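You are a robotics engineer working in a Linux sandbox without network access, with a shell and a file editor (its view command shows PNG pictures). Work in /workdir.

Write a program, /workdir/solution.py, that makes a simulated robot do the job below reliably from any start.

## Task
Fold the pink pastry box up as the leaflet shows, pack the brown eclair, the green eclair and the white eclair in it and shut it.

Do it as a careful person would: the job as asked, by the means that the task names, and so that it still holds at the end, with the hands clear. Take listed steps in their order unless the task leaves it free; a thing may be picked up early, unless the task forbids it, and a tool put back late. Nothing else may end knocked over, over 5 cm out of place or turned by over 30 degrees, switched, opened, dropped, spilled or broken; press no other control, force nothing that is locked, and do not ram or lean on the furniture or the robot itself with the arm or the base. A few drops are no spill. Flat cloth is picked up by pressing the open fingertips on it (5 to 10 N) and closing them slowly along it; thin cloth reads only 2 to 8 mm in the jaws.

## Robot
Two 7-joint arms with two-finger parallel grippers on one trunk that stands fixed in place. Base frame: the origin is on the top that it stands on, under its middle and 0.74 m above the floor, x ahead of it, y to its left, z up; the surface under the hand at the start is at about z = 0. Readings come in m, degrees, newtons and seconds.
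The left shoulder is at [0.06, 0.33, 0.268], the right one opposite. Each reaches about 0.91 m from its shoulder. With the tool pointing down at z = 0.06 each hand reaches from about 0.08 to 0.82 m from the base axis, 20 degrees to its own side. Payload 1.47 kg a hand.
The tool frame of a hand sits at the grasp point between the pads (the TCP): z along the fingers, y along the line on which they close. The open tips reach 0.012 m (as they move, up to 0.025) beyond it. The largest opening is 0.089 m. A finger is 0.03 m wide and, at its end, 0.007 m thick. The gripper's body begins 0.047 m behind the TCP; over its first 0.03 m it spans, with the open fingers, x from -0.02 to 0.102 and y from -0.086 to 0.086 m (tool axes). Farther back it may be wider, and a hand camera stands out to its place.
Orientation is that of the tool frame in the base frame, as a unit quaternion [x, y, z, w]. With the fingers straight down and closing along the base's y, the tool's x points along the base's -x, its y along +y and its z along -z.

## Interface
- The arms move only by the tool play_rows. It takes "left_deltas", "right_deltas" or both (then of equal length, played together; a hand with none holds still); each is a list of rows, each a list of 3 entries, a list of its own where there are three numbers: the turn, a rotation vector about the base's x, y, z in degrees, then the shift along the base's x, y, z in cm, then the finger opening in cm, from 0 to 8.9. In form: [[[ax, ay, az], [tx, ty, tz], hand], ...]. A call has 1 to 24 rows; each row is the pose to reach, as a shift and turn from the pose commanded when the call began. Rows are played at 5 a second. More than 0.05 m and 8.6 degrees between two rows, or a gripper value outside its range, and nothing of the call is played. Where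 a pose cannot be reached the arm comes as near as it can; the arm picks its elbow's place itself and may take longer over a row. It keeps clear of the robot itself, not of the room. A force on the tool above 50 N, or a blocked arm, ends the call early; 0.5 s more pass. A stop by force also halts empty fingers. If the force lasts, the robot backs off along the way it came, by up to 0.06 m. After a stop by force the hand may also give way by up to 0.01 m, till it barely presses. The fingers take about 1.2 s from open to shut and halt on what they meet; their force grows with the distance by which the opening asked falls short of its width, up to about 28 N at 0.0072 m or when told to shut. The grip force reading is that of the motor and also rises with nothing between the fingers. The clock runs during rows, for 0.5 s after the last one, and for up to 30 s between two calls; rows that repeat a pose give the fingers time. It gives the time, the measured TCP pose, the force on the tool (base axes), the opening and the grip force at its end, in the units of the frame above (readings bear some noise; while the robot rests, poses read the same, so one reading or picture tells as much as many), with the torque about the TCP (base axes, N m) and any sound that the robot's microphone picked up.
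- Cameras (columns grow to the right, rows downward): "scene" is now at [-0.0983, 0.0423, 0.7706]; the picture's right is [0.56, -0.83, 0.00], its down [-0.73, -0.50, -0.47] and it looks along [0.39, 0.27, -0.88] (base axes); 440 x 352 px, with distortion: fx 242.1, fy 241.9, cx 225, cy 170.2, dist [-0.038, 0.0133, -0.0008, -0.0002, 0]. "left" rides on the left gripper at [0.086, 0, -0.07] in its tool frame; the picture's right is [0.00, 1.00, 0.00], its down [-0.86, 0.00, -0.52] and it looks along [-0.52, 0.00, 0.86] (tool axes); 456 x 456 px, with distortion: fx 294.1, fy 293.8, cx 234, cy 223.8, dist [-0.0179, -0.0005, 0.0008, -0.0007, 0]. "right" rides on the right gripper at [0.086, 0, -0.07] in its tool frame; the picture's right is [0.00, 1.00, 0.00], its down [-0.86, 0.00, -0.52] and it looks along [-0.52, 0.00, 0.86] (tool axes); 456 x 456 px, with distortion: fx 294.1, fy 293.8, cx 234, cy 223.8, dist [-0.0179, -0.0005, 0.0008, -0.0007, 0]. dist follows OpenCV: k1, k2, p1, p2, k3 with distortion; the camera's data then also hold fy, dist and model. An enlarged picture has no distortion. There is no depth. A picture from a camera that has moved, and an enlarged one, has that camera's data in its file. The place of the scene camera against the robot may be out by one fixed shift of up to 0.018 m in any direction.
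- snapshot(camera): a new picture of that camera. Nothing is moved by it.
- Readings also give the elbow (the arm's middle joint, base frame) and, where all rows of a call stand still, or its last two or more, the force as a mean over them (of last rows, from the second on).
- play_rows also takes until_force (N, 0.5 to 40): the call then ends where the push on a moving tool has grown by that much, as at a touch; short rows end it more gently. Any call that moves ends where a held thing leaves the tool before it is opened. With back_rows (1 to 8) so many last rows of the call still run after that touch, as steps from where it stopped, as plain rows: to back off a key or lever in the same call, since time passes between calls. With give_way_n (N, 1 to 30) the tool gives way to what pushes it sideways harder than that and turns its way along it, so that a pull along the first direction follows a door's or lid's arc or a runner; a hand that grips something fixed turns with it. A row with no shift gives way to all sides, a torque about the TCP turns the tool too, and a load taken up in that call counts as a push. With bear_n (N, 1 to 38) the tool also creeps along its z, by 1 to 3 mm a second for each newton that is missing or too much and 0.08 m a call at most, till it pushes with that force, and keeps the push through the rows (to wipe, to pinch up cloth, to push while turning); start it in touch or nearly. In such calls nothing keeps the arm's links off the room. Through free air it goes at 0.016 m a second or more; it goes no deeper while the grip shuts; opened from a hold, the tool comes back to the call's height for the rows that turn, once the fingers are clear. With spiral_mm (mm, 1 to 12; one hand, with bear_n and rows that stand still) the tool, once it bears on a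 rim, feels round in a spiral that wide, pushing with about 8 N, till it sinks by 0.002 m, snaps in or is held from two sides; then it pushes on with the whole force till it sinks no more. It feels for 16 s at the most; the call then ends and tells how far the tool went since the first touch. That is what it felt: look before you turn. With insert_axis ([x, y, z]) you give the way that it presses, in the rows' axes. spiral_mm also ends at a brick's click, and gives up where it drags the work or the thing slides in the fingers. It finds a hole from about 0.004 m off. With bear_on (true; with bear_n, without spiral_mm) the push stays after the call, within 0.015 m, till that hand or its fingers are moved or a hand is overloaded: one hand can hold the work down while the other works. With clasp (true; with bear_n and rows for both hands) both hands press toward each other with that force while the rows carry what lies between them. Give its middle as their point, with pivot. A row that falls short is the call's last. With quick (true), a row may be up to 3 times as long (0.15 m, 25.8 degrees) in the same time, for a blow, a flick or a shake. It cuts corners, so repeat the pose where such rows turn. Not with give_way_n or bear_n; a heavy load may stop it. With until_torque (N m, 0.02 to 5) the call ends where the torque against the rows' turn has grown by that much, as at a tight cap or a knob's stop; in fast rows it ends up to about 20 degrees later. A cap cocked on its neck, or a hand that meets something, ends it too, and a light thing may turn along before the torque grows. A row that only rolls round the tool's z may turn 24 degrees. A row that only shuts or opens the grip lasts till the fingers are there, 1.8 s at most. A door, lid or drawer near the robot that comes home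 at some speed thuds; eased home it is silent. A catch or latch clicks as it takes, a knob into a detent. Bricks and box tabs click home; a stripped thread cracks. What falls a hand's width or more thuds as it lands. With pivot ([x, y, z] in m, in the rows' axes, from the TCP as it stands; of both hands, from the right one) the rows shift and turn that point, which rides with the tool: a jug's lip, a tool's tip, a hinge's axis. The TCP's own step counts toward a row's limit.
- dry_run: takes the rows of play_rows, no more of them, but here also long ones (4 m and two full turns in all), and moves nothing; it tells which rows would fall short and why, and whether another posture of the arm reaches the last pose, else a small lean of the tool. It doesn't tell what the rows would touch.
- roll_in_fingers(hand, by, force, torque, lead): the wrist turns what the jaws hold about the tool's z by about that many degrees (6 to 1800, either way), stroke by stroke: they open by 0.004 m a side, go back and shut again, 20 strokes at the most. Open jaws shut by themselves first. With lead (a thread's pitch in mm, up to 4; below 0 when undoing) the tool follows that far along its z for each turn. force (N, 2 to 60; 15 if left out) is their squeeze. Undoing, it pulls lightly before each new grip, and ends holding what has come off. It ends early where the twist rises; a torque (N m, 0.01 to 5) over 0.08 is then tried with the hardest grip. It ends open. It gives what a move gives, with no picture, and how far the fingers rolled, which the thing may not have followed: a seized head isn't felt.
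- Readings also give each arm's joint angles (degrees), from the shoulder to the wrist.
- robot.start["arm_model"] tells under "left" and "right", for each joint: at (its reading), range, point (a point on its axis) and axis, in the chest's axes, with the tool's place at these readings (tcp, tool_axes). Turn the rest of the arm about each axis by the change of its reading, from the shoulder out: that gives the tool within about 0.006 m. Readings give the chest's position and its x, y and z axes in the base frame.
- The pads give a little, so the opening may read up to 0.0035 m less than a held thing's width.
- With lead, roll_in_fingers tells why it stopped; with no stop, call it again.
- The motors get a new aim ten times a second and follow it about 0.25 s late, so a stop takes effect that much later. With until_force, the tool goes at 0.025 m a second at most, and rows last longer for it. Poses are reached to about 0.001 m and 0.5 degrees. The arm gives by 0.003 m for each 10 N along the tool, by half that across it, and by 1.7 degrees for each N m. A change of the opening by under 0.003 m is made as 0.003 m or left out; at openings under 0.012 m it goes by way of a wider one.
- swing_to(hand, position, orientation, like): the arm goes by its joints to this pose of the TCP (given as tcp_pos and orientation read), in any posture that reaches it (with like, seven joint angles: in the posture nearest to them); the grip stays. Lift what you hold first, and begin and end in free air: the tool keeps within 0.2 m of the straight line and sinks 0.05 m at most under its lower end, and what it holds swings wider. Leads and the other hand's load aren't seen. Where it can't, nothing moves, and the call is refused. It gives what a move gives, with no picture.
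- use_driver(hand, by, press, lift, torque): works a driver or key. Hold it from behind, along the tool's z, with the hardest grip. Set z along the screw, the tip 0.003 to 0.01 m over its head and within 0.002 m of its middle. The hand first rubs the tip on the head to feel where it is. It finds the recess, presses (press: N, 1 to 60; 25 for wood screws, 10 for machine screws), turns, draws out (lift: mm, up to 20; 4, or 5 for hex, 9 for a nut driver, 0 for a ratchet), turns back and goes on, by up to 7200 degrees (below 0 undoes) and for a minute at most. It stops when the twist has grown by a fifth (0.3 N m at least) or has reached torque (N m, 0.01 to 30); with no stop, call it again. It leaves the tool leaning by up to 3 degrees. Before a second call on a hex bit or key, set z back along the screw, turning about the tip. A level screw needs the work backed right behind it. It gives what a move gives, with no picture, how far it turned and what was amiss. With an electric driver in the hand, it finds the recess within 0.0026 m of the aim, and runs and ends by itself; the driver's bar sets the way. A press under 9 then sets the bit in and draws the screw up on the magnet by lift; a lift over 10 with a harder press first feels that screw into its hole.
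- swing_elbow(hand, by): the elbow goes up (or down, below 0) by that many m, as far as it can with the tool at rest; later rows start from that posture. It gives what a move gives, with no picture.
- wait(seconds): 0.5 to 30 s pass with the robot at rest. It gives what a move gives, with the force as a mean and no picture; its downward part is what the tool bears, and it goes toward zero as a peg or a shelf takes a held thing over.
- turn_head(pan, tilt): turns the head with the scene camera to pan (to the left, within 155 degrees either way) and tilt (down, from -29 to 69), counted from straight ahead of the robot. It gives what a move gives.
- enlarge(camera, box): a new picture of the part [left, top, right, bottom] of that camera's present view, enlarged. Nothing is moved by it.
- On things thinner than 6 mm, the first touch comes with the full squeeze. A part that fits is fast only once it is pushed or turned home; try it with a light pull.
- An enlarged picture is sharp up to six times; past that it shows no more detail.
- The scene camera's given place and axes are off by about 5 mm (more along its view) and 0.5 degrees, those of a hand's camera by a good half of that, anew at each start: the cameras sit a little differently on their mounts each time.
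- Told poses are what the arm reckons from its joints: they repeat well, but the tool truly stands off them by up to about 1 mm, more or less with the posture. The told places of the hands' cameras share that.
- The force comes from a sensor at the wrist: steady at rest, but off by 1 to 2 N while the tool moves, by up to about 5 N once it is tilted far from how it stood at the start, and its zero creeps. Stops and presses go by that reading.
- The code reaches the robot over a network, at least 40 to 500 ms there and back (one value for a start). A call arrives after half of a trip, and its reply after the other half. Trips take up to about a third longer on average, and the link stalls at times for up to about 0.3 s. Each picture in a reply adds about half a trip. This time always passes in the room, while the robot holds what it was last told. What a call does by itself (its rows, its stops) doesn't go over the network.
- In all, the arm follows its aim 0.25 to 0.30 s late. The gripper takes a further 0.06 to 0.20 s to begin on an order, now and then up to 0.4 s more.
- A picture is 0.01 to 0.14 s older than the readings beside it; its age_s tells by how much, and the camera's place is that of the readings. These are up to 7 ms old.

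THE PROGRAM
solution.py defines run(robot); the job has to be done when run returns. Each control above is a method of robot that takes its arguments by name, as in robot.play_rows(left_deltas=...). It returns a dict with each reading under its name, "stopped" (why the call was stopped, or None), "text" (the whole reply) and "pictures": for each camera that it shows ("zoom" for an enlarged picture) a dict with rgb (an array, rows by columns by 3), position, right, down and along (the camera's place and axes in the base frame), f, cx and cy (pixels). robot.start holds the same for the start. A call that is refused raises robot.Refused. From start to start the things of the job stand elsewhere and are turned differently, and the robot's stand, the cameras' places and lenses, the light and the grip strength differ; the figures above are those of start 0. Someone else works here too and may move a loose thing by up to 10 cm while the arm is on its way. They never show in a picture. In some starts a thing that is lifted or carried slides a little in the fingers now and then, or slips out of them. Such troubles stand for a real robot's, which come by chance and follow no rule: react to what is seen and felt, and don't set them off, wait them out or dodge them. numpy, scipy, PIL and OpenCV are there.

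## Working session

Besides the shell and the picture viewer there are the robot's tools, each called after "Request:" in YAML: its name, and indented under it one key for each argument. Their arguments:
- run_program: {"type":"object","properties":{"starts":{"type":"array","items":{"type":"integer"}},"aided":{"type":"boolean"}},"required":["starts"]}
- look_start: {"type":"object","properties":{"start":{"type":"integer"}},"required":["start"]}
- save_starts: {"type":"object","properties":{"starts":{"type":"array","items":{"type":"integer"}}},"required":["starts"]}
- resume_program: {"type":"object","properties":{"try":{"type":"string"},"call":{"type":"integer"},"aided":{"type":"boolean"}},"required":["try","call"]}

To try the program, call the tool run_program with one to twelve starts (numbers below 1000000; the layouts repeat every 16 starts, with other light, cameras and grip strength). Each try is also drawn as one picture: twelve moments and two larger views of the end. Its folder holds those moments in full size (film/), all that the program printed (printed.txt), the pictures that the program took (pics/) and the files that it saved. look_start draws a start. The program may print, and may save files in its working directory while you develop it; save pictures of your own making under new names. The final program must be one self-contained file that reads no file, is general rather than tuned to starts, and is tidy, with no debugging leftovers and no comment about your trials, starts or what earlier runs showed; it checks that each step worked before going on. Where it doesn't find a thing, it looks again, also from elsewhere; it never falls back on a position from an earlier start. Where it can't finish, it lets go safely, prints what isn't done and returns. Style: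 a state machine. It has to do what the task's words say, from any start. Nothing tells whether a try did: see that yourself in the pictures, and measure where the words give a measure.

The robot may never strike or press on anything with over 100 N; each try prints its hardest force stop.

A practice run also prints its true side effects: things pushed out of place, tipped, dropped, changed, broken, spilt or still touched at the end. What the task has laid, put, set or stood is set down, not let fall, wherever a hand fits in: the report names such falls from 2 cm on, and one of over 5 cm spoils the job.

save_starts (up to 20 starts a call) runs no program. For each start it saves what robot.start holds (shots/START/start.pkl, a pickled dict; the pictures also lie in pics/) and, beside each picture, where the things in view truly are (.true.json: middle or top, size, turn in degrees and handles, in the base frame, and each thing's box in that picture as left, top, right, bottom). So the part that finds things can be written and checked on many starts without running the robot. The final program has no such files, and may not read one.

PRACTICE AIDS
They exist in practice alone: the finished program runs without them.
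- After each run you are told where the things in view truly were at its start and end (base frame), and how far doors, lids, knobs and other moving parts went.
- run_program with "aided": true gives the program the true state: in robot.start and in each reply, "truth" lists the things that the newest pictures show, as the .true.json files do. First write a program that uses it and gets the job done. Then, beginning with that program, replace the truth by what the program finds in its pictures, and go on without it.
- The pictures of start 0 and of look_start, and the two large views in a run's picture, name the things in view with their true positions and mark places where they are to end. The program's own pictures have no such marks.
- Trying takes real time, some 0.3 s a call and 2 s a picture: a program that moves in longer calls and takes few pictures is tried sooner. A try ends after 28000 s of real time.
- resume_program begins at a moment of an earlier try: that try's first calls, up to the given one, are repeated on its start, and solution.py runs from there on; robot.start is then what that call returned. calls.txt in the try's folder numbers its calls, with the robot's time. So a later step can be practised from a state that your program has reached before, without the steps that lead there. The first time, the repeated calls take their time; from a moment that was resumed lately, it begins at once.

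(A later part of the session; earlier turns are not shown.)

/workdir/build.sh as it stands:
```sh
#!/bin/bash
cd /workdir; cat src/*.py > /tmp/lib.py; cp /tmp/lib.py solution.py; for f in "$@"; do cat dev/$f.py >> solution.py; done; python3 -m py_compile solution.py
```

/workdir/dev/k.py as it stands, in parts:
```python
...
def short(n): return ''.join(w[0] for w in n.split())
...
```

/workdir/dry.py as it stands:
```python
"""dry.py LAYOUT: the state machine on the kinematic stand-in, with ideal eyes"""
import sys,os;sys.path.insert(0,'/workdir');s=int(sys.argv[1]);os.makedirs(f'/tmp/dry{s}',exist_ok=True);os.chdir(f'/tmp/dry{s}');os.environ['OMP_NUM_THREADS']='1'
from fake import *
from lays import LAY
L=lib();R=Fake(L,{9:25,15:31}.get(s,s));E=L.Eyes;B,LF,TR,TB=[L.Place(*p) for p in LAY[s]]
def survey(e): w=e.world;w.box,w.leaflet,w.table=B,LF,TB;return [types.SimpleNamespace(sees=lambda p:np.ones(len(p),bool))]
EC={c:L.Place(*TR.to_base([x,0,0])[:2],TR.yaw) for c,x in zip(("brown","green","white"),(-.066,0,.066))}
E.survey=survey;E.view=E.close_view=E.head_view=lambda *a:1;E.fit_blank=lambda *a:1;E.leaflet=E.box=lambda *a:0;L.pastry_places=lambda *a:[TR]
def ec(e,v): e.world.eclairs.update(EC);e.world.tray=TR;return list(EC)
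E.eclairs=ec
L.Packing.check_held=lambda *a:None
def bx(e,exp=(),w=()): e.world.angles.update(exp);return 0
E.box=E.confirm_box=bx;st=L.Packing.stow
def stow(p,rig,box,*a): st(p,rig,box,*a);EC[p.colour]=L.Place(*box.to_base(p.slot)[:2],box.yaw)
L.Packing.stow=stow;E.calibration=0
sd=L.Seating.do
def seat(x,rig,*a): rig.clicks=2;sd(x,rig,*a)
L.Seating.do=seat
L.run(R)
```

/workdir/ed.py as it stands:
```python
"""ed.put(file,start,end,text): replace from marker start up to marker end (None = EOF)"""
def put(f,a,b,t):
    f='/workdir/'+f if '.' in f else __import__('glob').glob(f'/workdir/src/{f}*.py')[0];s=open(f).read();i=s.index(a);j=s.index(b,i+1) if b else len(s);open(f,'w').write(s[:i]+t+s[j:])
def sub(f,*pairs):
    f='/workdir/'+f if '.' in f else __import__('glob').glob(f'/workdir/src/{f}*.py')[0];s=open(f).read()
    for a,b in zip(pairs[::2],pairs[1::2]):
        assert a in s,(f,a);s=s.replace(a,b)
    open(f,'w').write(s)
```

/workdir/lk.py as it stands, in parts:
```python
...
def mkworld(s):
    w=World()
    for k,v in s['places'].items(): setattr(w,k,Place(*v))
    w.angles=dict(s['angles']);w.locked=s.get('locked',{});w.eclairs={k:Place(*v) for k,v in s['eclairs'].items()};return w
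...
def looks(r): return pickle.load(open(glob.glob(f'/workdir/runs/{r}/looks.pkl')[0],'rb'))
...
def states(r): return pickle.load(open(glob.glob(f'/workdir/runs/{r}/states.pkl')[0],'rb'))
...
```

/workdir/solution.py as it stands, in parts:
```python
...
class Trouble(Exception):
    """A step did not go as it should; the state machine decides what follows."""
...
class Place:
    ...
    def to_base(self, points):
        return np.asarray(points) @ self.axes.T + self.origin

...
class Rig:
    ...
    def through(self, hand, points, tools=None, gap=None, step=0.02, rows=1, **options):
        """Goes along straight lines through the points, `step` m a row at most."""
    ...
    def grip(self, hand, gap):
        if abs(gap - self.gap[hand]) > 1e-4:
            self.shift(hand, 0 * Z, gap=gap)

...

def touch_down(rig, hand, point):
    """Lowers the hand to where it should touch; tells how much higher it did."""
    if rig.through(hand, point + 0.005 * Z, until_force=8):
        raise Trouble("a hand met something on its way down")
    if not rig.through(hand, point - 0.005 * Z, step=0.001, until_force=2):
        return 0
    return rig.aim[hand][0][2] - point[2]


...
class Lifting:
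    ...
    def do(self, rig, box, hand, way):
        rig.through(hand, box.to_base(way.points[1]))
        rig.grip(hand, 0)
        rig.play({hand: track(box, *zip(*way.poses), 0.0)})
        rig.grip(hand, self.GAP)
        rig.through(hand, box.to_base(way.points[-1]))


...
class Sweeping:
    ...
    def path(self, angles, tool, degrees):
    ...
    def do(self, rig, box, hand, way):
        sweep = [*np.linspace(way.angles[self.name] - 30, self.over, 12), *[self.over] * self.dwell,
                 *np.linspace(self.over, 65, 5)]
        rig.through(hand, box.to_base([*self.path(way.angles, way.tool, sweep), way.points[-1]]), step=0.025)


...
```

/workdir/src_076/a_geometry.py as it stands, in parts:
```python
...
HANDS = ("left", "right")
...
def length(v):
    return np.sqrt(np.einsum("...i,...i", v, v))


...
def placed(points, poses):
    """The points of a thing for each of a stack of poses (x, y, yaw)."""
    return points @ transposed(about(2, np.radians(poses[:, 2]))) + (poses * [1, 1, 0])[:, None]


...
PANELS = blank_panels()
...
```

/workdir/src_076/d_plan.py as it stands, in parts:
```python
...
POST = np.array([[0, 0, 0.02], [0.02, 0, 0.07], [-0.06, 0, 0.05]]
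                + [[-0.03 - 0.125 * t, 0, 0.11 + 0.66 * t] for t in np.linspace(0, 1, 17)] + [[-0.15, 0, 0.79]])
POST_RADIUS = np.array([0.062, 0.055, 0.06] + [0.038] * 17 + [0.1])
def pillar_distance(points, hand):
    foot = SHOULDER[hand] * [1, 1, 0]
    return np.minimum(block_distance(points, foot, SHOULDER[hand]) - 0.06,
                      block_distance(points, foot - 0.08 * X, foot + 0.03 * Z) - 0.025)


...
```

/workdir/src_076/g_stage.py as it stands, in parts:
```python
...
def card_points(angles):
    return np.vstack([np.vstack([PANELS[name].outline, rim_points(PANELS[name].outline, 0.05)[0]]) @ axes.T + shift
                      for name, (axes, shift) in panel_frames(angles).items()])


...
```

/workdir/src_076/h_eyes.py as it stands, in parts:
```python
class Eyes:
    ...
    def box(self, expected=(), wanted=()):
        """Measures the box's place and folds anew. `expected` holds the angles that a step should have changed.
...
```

View /workdir/view/a.png

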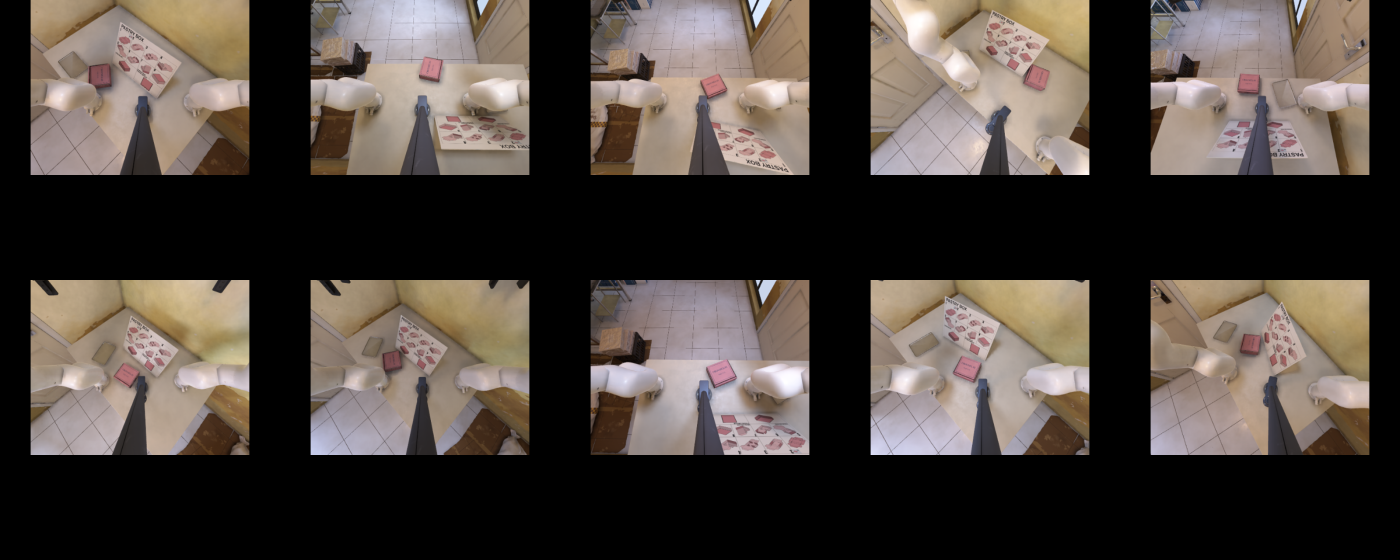

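```bash
cd /workdir && sed -n '1,/^class Packing/p' src/i_move.py; grep -n "def pillar_distance" -A6 src/*.py; grep -n "^PILLAR\|^POST\|^LEAST" src/*.py
```

```text
# ---------------------------------------------------------------- making room

def riding(place, poses, point, tool):
    """The points and tools, in a thing's own frame, of a hand that goes with it through the poses."""
    points = place.to_local(placed(point[None], poses)[:, 0])
    return list(points), [turn(Z, yaw - place.yaw) @ tool for yaw in poses[:, 2]]


def go_along(rig, place, hand, points, tools, step=0.015, **options):
    rig.through(hand, place.to_base(points), place.axes @ tools, step=step, **options)


class Moving:
    """A means to move the box with one hand."""

    def team(self, rig, world, start, goal):
        box = Place(*start)
        return lone_team(rig, world, box, world.angles, self.ways(world, box, goal))[1]


class Dragging(Moving):
    """Slides the flat blank under a pressing finger."""

    MOST_TURN = 0
    SLIP = 1.15

    def ways(self, world, box, goal):
        shift, ways = box.to_local(goal * [1, 1, 0]) * self.SLIP, []
        spots = [(0.045 * Y + unit(shift) * ahead)[:2] for ahead in (0.02, 0.06)]
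        for way in Pressing(spots, bearing(shift), 0, (20,)).ways({}):
            line = way.footing + np.outer(np.linspace(0, 1, 5), shift)
            outmost = line[world.table_margin(box.to_base(line)).argmin()]
            ways.append(Way([way.points[0], *line, way.points[0] + shift], way.tool, 0.0, way.cost, outmost))
        return ways

    def do(self, rig, box, hand, way):
        touch_down(rig, hand, box.to_base(way.points[1]))
        pressed = box.to_base(way.points[1:-1]) - rig.give(hand)[2, 2] * 18 * Z
        rig.through(hand, pressed, rows=2)
        rig.through(hand, box.to_base(way.points[-2:]))


class Carrying(Moving):
    """Slides and turns the box by a raised side."""

    MOST_TURN = 90

    def ways(self, world, box, goal):
        ways, (reach, height) = [], (0.0765, 0.035) if world.locked else (0.0785, 0.026)
        poses = np.linspace(box.pose, goal, 8)
        for (word, s), yaw, y in itertools.product(SIDES, (90, 270), (0, -0.025, 0.025)):
            if world.angles[word + " side"] > 48:
                pinch, tool = np.array([reach * s, y, height + tip_reach(0)]), pointing_down(yaw)
                points, tools = riding(box, poses, pinch, tool)
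                above = riding(box, poses, pinch + (0.008 * s, 0, 0.055), tool)[0]
                ways.append(Way([above[0], *points, above[-1]], [tool, *tools, tools[-1]], 0.05, abs(y) * 10))
        return ways

    def do(self, rig, box, hand, way):
        if rig.through(hand, box.to_base(way.points[0] - 0.055 * Z), until_force=6):
            raise Trouble("the fingers met the box too early")
        rig.through(hand, box.to_base(way.points[1]), gap=0.02)
        rig.grip(hand, 0)
        go_along(rig, box, hand, way.points[2:-1], way.tools[2:-1])
        rig.through(hand, box.to_base(way.points[-1] - 0.055 * Z), gap=0.05, rows=4)
        rig.through(hand, box.to_base(way.points[-1]))


def pose_distance(a, b):
    return length(np.subtract(a, b) * (1, 1, 0.002))


def box_poses(world, start, most_turn, count):
    """Poses that the box can be slid to from a pose on a straight way, the nearer ones mostly first."""
    poses = start + RANDOM.uniform(-1, 1, (40 * count, 3)) * (0.3, 0.3, most_turn)
    poses = poses[world.table_margin(placed(CORNERS * 0.05 + 0.01 * Y, poses)).min(1) > 0.01][:8 * count]
    card = card_points(world.angles)
    things, stand = card_room(world, Place(*start).to_base(card))
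    for share in np.linspace(1, 0.1, 10):
        room = card_room(world, placed(card, start + (poses - start) * share))
        poses = poses[(room[0] > min(things - 0.003, 0.012)) & (room[1] > min(stand - 0.003, 0.005))]
    return poses[np.argsort(pose_distance(poses, start) + RANDOM.uniform(0, 0.5, len(poses)))][:count]


def box_tracks(rig, world, mover):
    """Ever longer tracks of poses to slide the box along; new legs begin far from where others have begun."""
    tracks, begun = [[world.box.pose]], [NOWHERE.pose]
    for count in [900] + [120] * 24:
        track = max(tracks, key=lambda track: pose_distance(begun, track[-1]).min() - 0.08 * len(track))
        begun.append(track[-1])
        if len(track) == 1 or mover.team(rig, world, *track[-2:]):
            longer = [track + [pose] for pose in box_poses(world, track[-1], mover.MOST_TURN, count)]
            tracks += longer
            yield from longer


LEAFLET_RIM = rim_points(CORNERS * LEAFLET, 0.025)[0]


def around(place):
    """The pose of a place, then poses a little off it."""
    shifts = [off * heading(place.yaw + a) for off in (0.012, 0.024) for a in (90, 0, 180)]
    return place.pose + np.array([0 * X, *shifts])


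def leaflet_track(world, goal):
    """Poses by which the leaflet can slide to the goal without touching anything, or None."""
    frames = panel_frames(world.angles)
    for back in (0.04, 0.08, 0):
        behind = world.leaflet.axes[:, 1] * back
        nearer = min(world.leaflet.pose, goal, key=lambda pose: length(pose[:2]))
        poses = between([world.leaflet.pose, nearer + behind, goal])
        points = placed(LEAFLET_RIM, poses)
        gaps = np.array([world.tray_distance(points).min(1), world.table_margin(points).min(1),
                         card_gap(frames, world.box.to_local(points), 0), length(points).min(1) - 0.08,
                         np.min([pillar_distance(points, hand) for hand in HANDS], (0, 2))])
        if (gaps >= np.minimum(gaps[:, :1] - 0.002, 0.008)).all():
            return poses
    return None


def leaflet_teams(rig, world, goals):
    """The cost, the team and the place for each of the goals that the leaflet has a free track to."""
    without = copy.copy(world)
    without.leaflet = NOWHERE
    for goal in goals:
        poses = leaflet_track(world, goal)
        if poses is not None:
            ways = []
            for yaw, x, slant in itertools.product((0, 180), range(-160, 161, 80), (0, -30, 30)):
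                tool = turn(X, LEAFLET_SLOPE - 90) @ pointing_down(yaw, slant)
                points, tools = riding(world.leaflet, poses, on_face((x, 300)) + 0.002 * Y, tool)
                back = -0.07 * tool[:, 2]
                ways.append(Way([points[0] + back, *points, points[-1] + back], [tool, *tools, tools[-1]], 0.06,
                                abs(x) / 200 + abs(slant) / 100))
            yield *lone_team(rig, without, world.leaflet, {}, ways), Place(*goal)


def slide_leaflet(rig, world, hand, way, goal):
    place = world.leaflet
    if rig.through(hand, place.to_base(way.points[:2]), place.axes @ way.tool, until_force=3):
        raise Trouble("the fingers met the leaflet too early")
    rig.grip(hand, 0.02)
    rig.grip(hand, 0)
    go_along(rig, place, hand, way.points[1:-1] + 0.002 * Z, way.tools[1:-1], 0.012)
    rig.through(hand, place.to_base(way.points[-2]))
    world.leaflet = goal
    rig.grip(hand, way.gap)
    rig.through(hand, place.to_base(way.points[-1]))


# ---------------------------------------------------------------- packing

class Packing(Step):
src/d_plan.py:17:def pillar_distance(points, hand):
src/d_plan.py-18-    foot = SHOULDER[hand] * [1, 1, 0]
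src/d_plan.py-19-    return np.minimum(block_distance(points, foot, SHOULDER[hand]) - 0.06,
src/d_plan.py-20-                      block_distance(points, foot - 0.08 * X, foot + 0.03 * Z) - 0.025)
src/d_plan.py-21-
src/d_plan.py-22-
src/d_plan.py-23-class World:
src/d_plan.py:10:LEAST_GAP = 0.008
src/d_plan.py:12:POST = np.array([[0, 0, 0.02], [0.02, 0, 0.07], [-0.06, 0, 0.05]]
src/d_plan.py:14:POST_RADIUS = np.array([0.062, 0.055, 0.06] + [0.038] * 17 + [0.1])
```

```bash
cd /workdir && ./py <<'E'
# clearance of the card from the stand and the moving arm during each carry, against what the carry did to the folds
out=[]
for f in sorted(glob.glob('runs/0[67]*/looks.pkl')):
  r=f.split('/')[1];K=[l for l in looks(r) if 'box' in l['kind'] and l.get('true')];S={s['call']:n for n,s in states(r)}
  for a,b in zip(K,K[1:]):
    n=[n for n,s in states(r) if s['call']<=a['before']['call']][-1]
    if n!='shift' or a['kind']!='confirm_box': continue
    A,B=mkworld(a['true']),mkworld(b['true'])
    if max(A.angles['left side'],A.angles['right side'])<48: continue
    d={k:B.angles[k]-A.angles[k] for k in PANELS};k=max(d,key=lambda k:abs(d[k]))
    P=np.linspace(A.box.pose,B.box.pose,40);pts=placed(card_points(A.angles),P);hi=pts[...,2]>.012
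    pil=np.where(hi,np.min([pillar_distance(pts,h) for h in HANDS],0),1);po=np.where(hi,np.min([length(pts-c)-q for c,q in zip(POST[:6],POST_RADIUS)],0),1)
    out.append((round(pil.min()*1e3),round(pil[0].min()*1e3),round(po.min()*1e3),r[:3]+'.'+r[9:],a['before']['call'],short(k),round(d[k])))
print(len(out));print(*[o for o in sorted(out) if o[0]<10 or abs(o[-1])>10],sep='\n')
E
```

```text
185
(3, 101, 7, '072.57', 687, 'ls', 2)
(6, 15, 17, '076.71', 160, 'lbe', -44)
(7, 7, 22, '067.12', 422, 'lf', 1)
(8, 8, 15, '076.76', 144, 'ls', 0)
(8, 47, 19, '067.5', 437, 'ls', 0)
(8, 53, 21, '067.12', 372, 'rs', 0)
(9, 9, 8, '076.71', 518, 'lf', -1)
(9, 9, 14, '067.7', 292, 'ls', 4)
(27, 81, 46, '067.5', 291, 'ls', 12)
```

```bash
cd /workdir && python3 - <<'E'
from ed import *
sub('f','''def touch_down(rig, hand, point):
    """Lowers the hand to where it should touch; tells how much higher it did."""
    if rig.through(hand, point + 0.005 * Z, until_force=8):
        raise Trouble("a hand met something on its way down")
''','''def come_down(rig, hand, point, force=8):
    """Lowers the hand gently through what should be free air."""
    if rig.through(hand, point, until_force=force):
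        raise Trouble("a hand met something on its way down")


def touch_down(rig, hand, point):
    """Lowers the hand to where it should touch; tells how much higher it did."""
    come_down(rig, hand, point + 0.005 * Z)
''','''        rig.through(hand, box.to_base(way.points[1]))
        rig.grip(hand, 0)
''','''        come_down(rig, hand, box.to_base(way.points[1]))
        rig.grip(hand, 0)
''','''        rig.through(hand, box.to_base([*self.path(way.angles, way.tool, sweep), way.points[-1]]), step=0.025)
''','''        come_down(rig, hand, box.to_base(way.points[1]))
        rig.through(hand, box.to_base([*self.path(way.angles, way.tool, sweep), way.points[-1]]), step=0.025)
''')
sub('i','''        if rig.through(hand, box.to_base(way.points[0] - 0.055 * Z), until_force=6):
            raise Trouble("the fingers met the box too early")
''','''        come_down(rig, hand, box.to_base(way.points[0] - 0.055 * Z), 6)
''','min(stand - 0.003, 0.005)','min(stand - 0.002, 0.009)')
E
./build.sh; awk 'length>120' solution.py; cat d.sh; timeout 560 ./d.sh 7 12 2>&1 | cut -c1-250 | tail -12
```

```text
#!/bin/bash
cd /workdir; echo "$@" | tr ' ' '\n' | xargs -P2 -I{} timeout 1500 python3 dry.py {}
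for s in "$@"; do echo -n "$s: "; grep -v 'survey\|SURVEY\|FIND\|ecl \|CALIB\|calib' /tmp/dry$s/log.txt | tr '\n' '|' | sed 's/|  box//g; s/#[0-9]* t[0-9]* //g; s/FOLD //g; s/ [a-z]*=[0-9]*//g' | python3 -c "
import sys,re;s=sys.stdin.read();last=[0]
def f(m):
    r='' if m[0]==last[0] else m[0];last[0]=m[0];return r
print(re.sub(r' \([-\d. ]*\)',f,s))"; done
Traceback (most recent call last):
  File "/workdir/dry.py", line 5, in <module>
    L=lib();R=Fake(L,{9:25,15:31}.get(s,s));E=L.Eyes;B,LF,TR,TB=[L.Place(*p) for p in LAY[s]]
                                                                                      ~~~^^^
KeyError: 12
The box is folded, packed and shut.
7:    (76 149 16.0) (-176 17 91.0) (-137 122 90.0)|CLEAR |rs 2  |SHIFT |ls 1  |rbe 1  |SHIFT |SHIFT |lbe 2  |SHIFT |rfe 1  |lfe 2  |fw 2  |iw 3  |TROUBLE folding the inner wall has not worked fold:2278|RECOVER |iw 3|TROUBLE folding the inner wall has
12: grep: /tmp/dry12/log.txt: No such file or directory
```

```bash
cd /workdir && sed -n 1,60p src/a_geometry.py; python3 - <<'E'
import ast,re
s=open('/tmp/lib.py').read();t=ast.parse(s)
names=[n.name for n in ast.walk(t) if isinstance(n,(ast.FunctionDef,ast.ClassDef))]+[x.id for n in ast.walk(t) if isinstance(n,ast.Assign) for x in n.targets if isinstance(x,ast.Name) and x.id.isupper()]
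print('unused:',[n for n in set(names) if len(re.findall(r'\b'+n+r'\b',s))<2 and n.upper() not in s])
print(re.findall(r'.*(?:open\(|pickle|truth|print\().*',s))
E
```

```text
"""Folds the pastry box as its leaflet shows, packs the three eclairs and shuts the lid."""
import contextlib
import copy
import enum
import functools
import itertools
import re

import cv2
import numpy as np
from scipy import ndimage
from scipy.spatial import ConvexHull
from scipy.spatial.transform import Rotation

HANDS = ("left", "right")
OTHER = {"left": "right", "right": "left"}
SIDES = (("left", -1), ("right", 1))
X, Y, Z = np.eye(3)
RANDOM = np.random.default_rng(0)


class Trouble(Exception):
    """A step did not go as it should; the state machine decides what follows."""


class Refusal(Trouble):
    """A move cannot be made; nothing has been touched."""


# ---------------------------------------------------------------- geometry

def unit(v):
    v = np.asarray(v, float)
    return v / np.linalg.norm(v, axis=-1, keepdims=True)


def length(v):
    return np.sqrt(np.einsum("...i,...i", v, v))


def turn(axis, degrees):
    return Rotation.from_rotvec(unit(axis) * np.radians(degrees)).as_matrix()


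def about(axis, radians):
    """Stacks of turns about a coordinate axis (1 for y, 2 for z)."""
    i, j = (axis + 1) % 3, (axis + 2) % 3
    m = np.zeros(np.shape(radians) + (3, 3))
    m[..., axis, axis] = 1
    m[..., i, i] = m[..., j, j] = np.cos(radians)
    m[..., j, i] = np.sin(radians)
    m[..., i, j] = -m[..., j, i]
    return m


def heading(degrees):
    return turn(Z, degrees)[:, 0]


def bearing(v):
unused: []
['        print("Not done: " + ", ".join(undone) if undone else "The box is folded, packed and shut.")', '        print(f"{state.name}: {trouble}")']
```

```bash
cd /workdir && ./build.sh && cp solution.py /tmp/solution_077.py && cp -r src src_077; tail -5 solution.py
```

```text
        return State.DONE


def run(robot):
    Job(robot).run()
```

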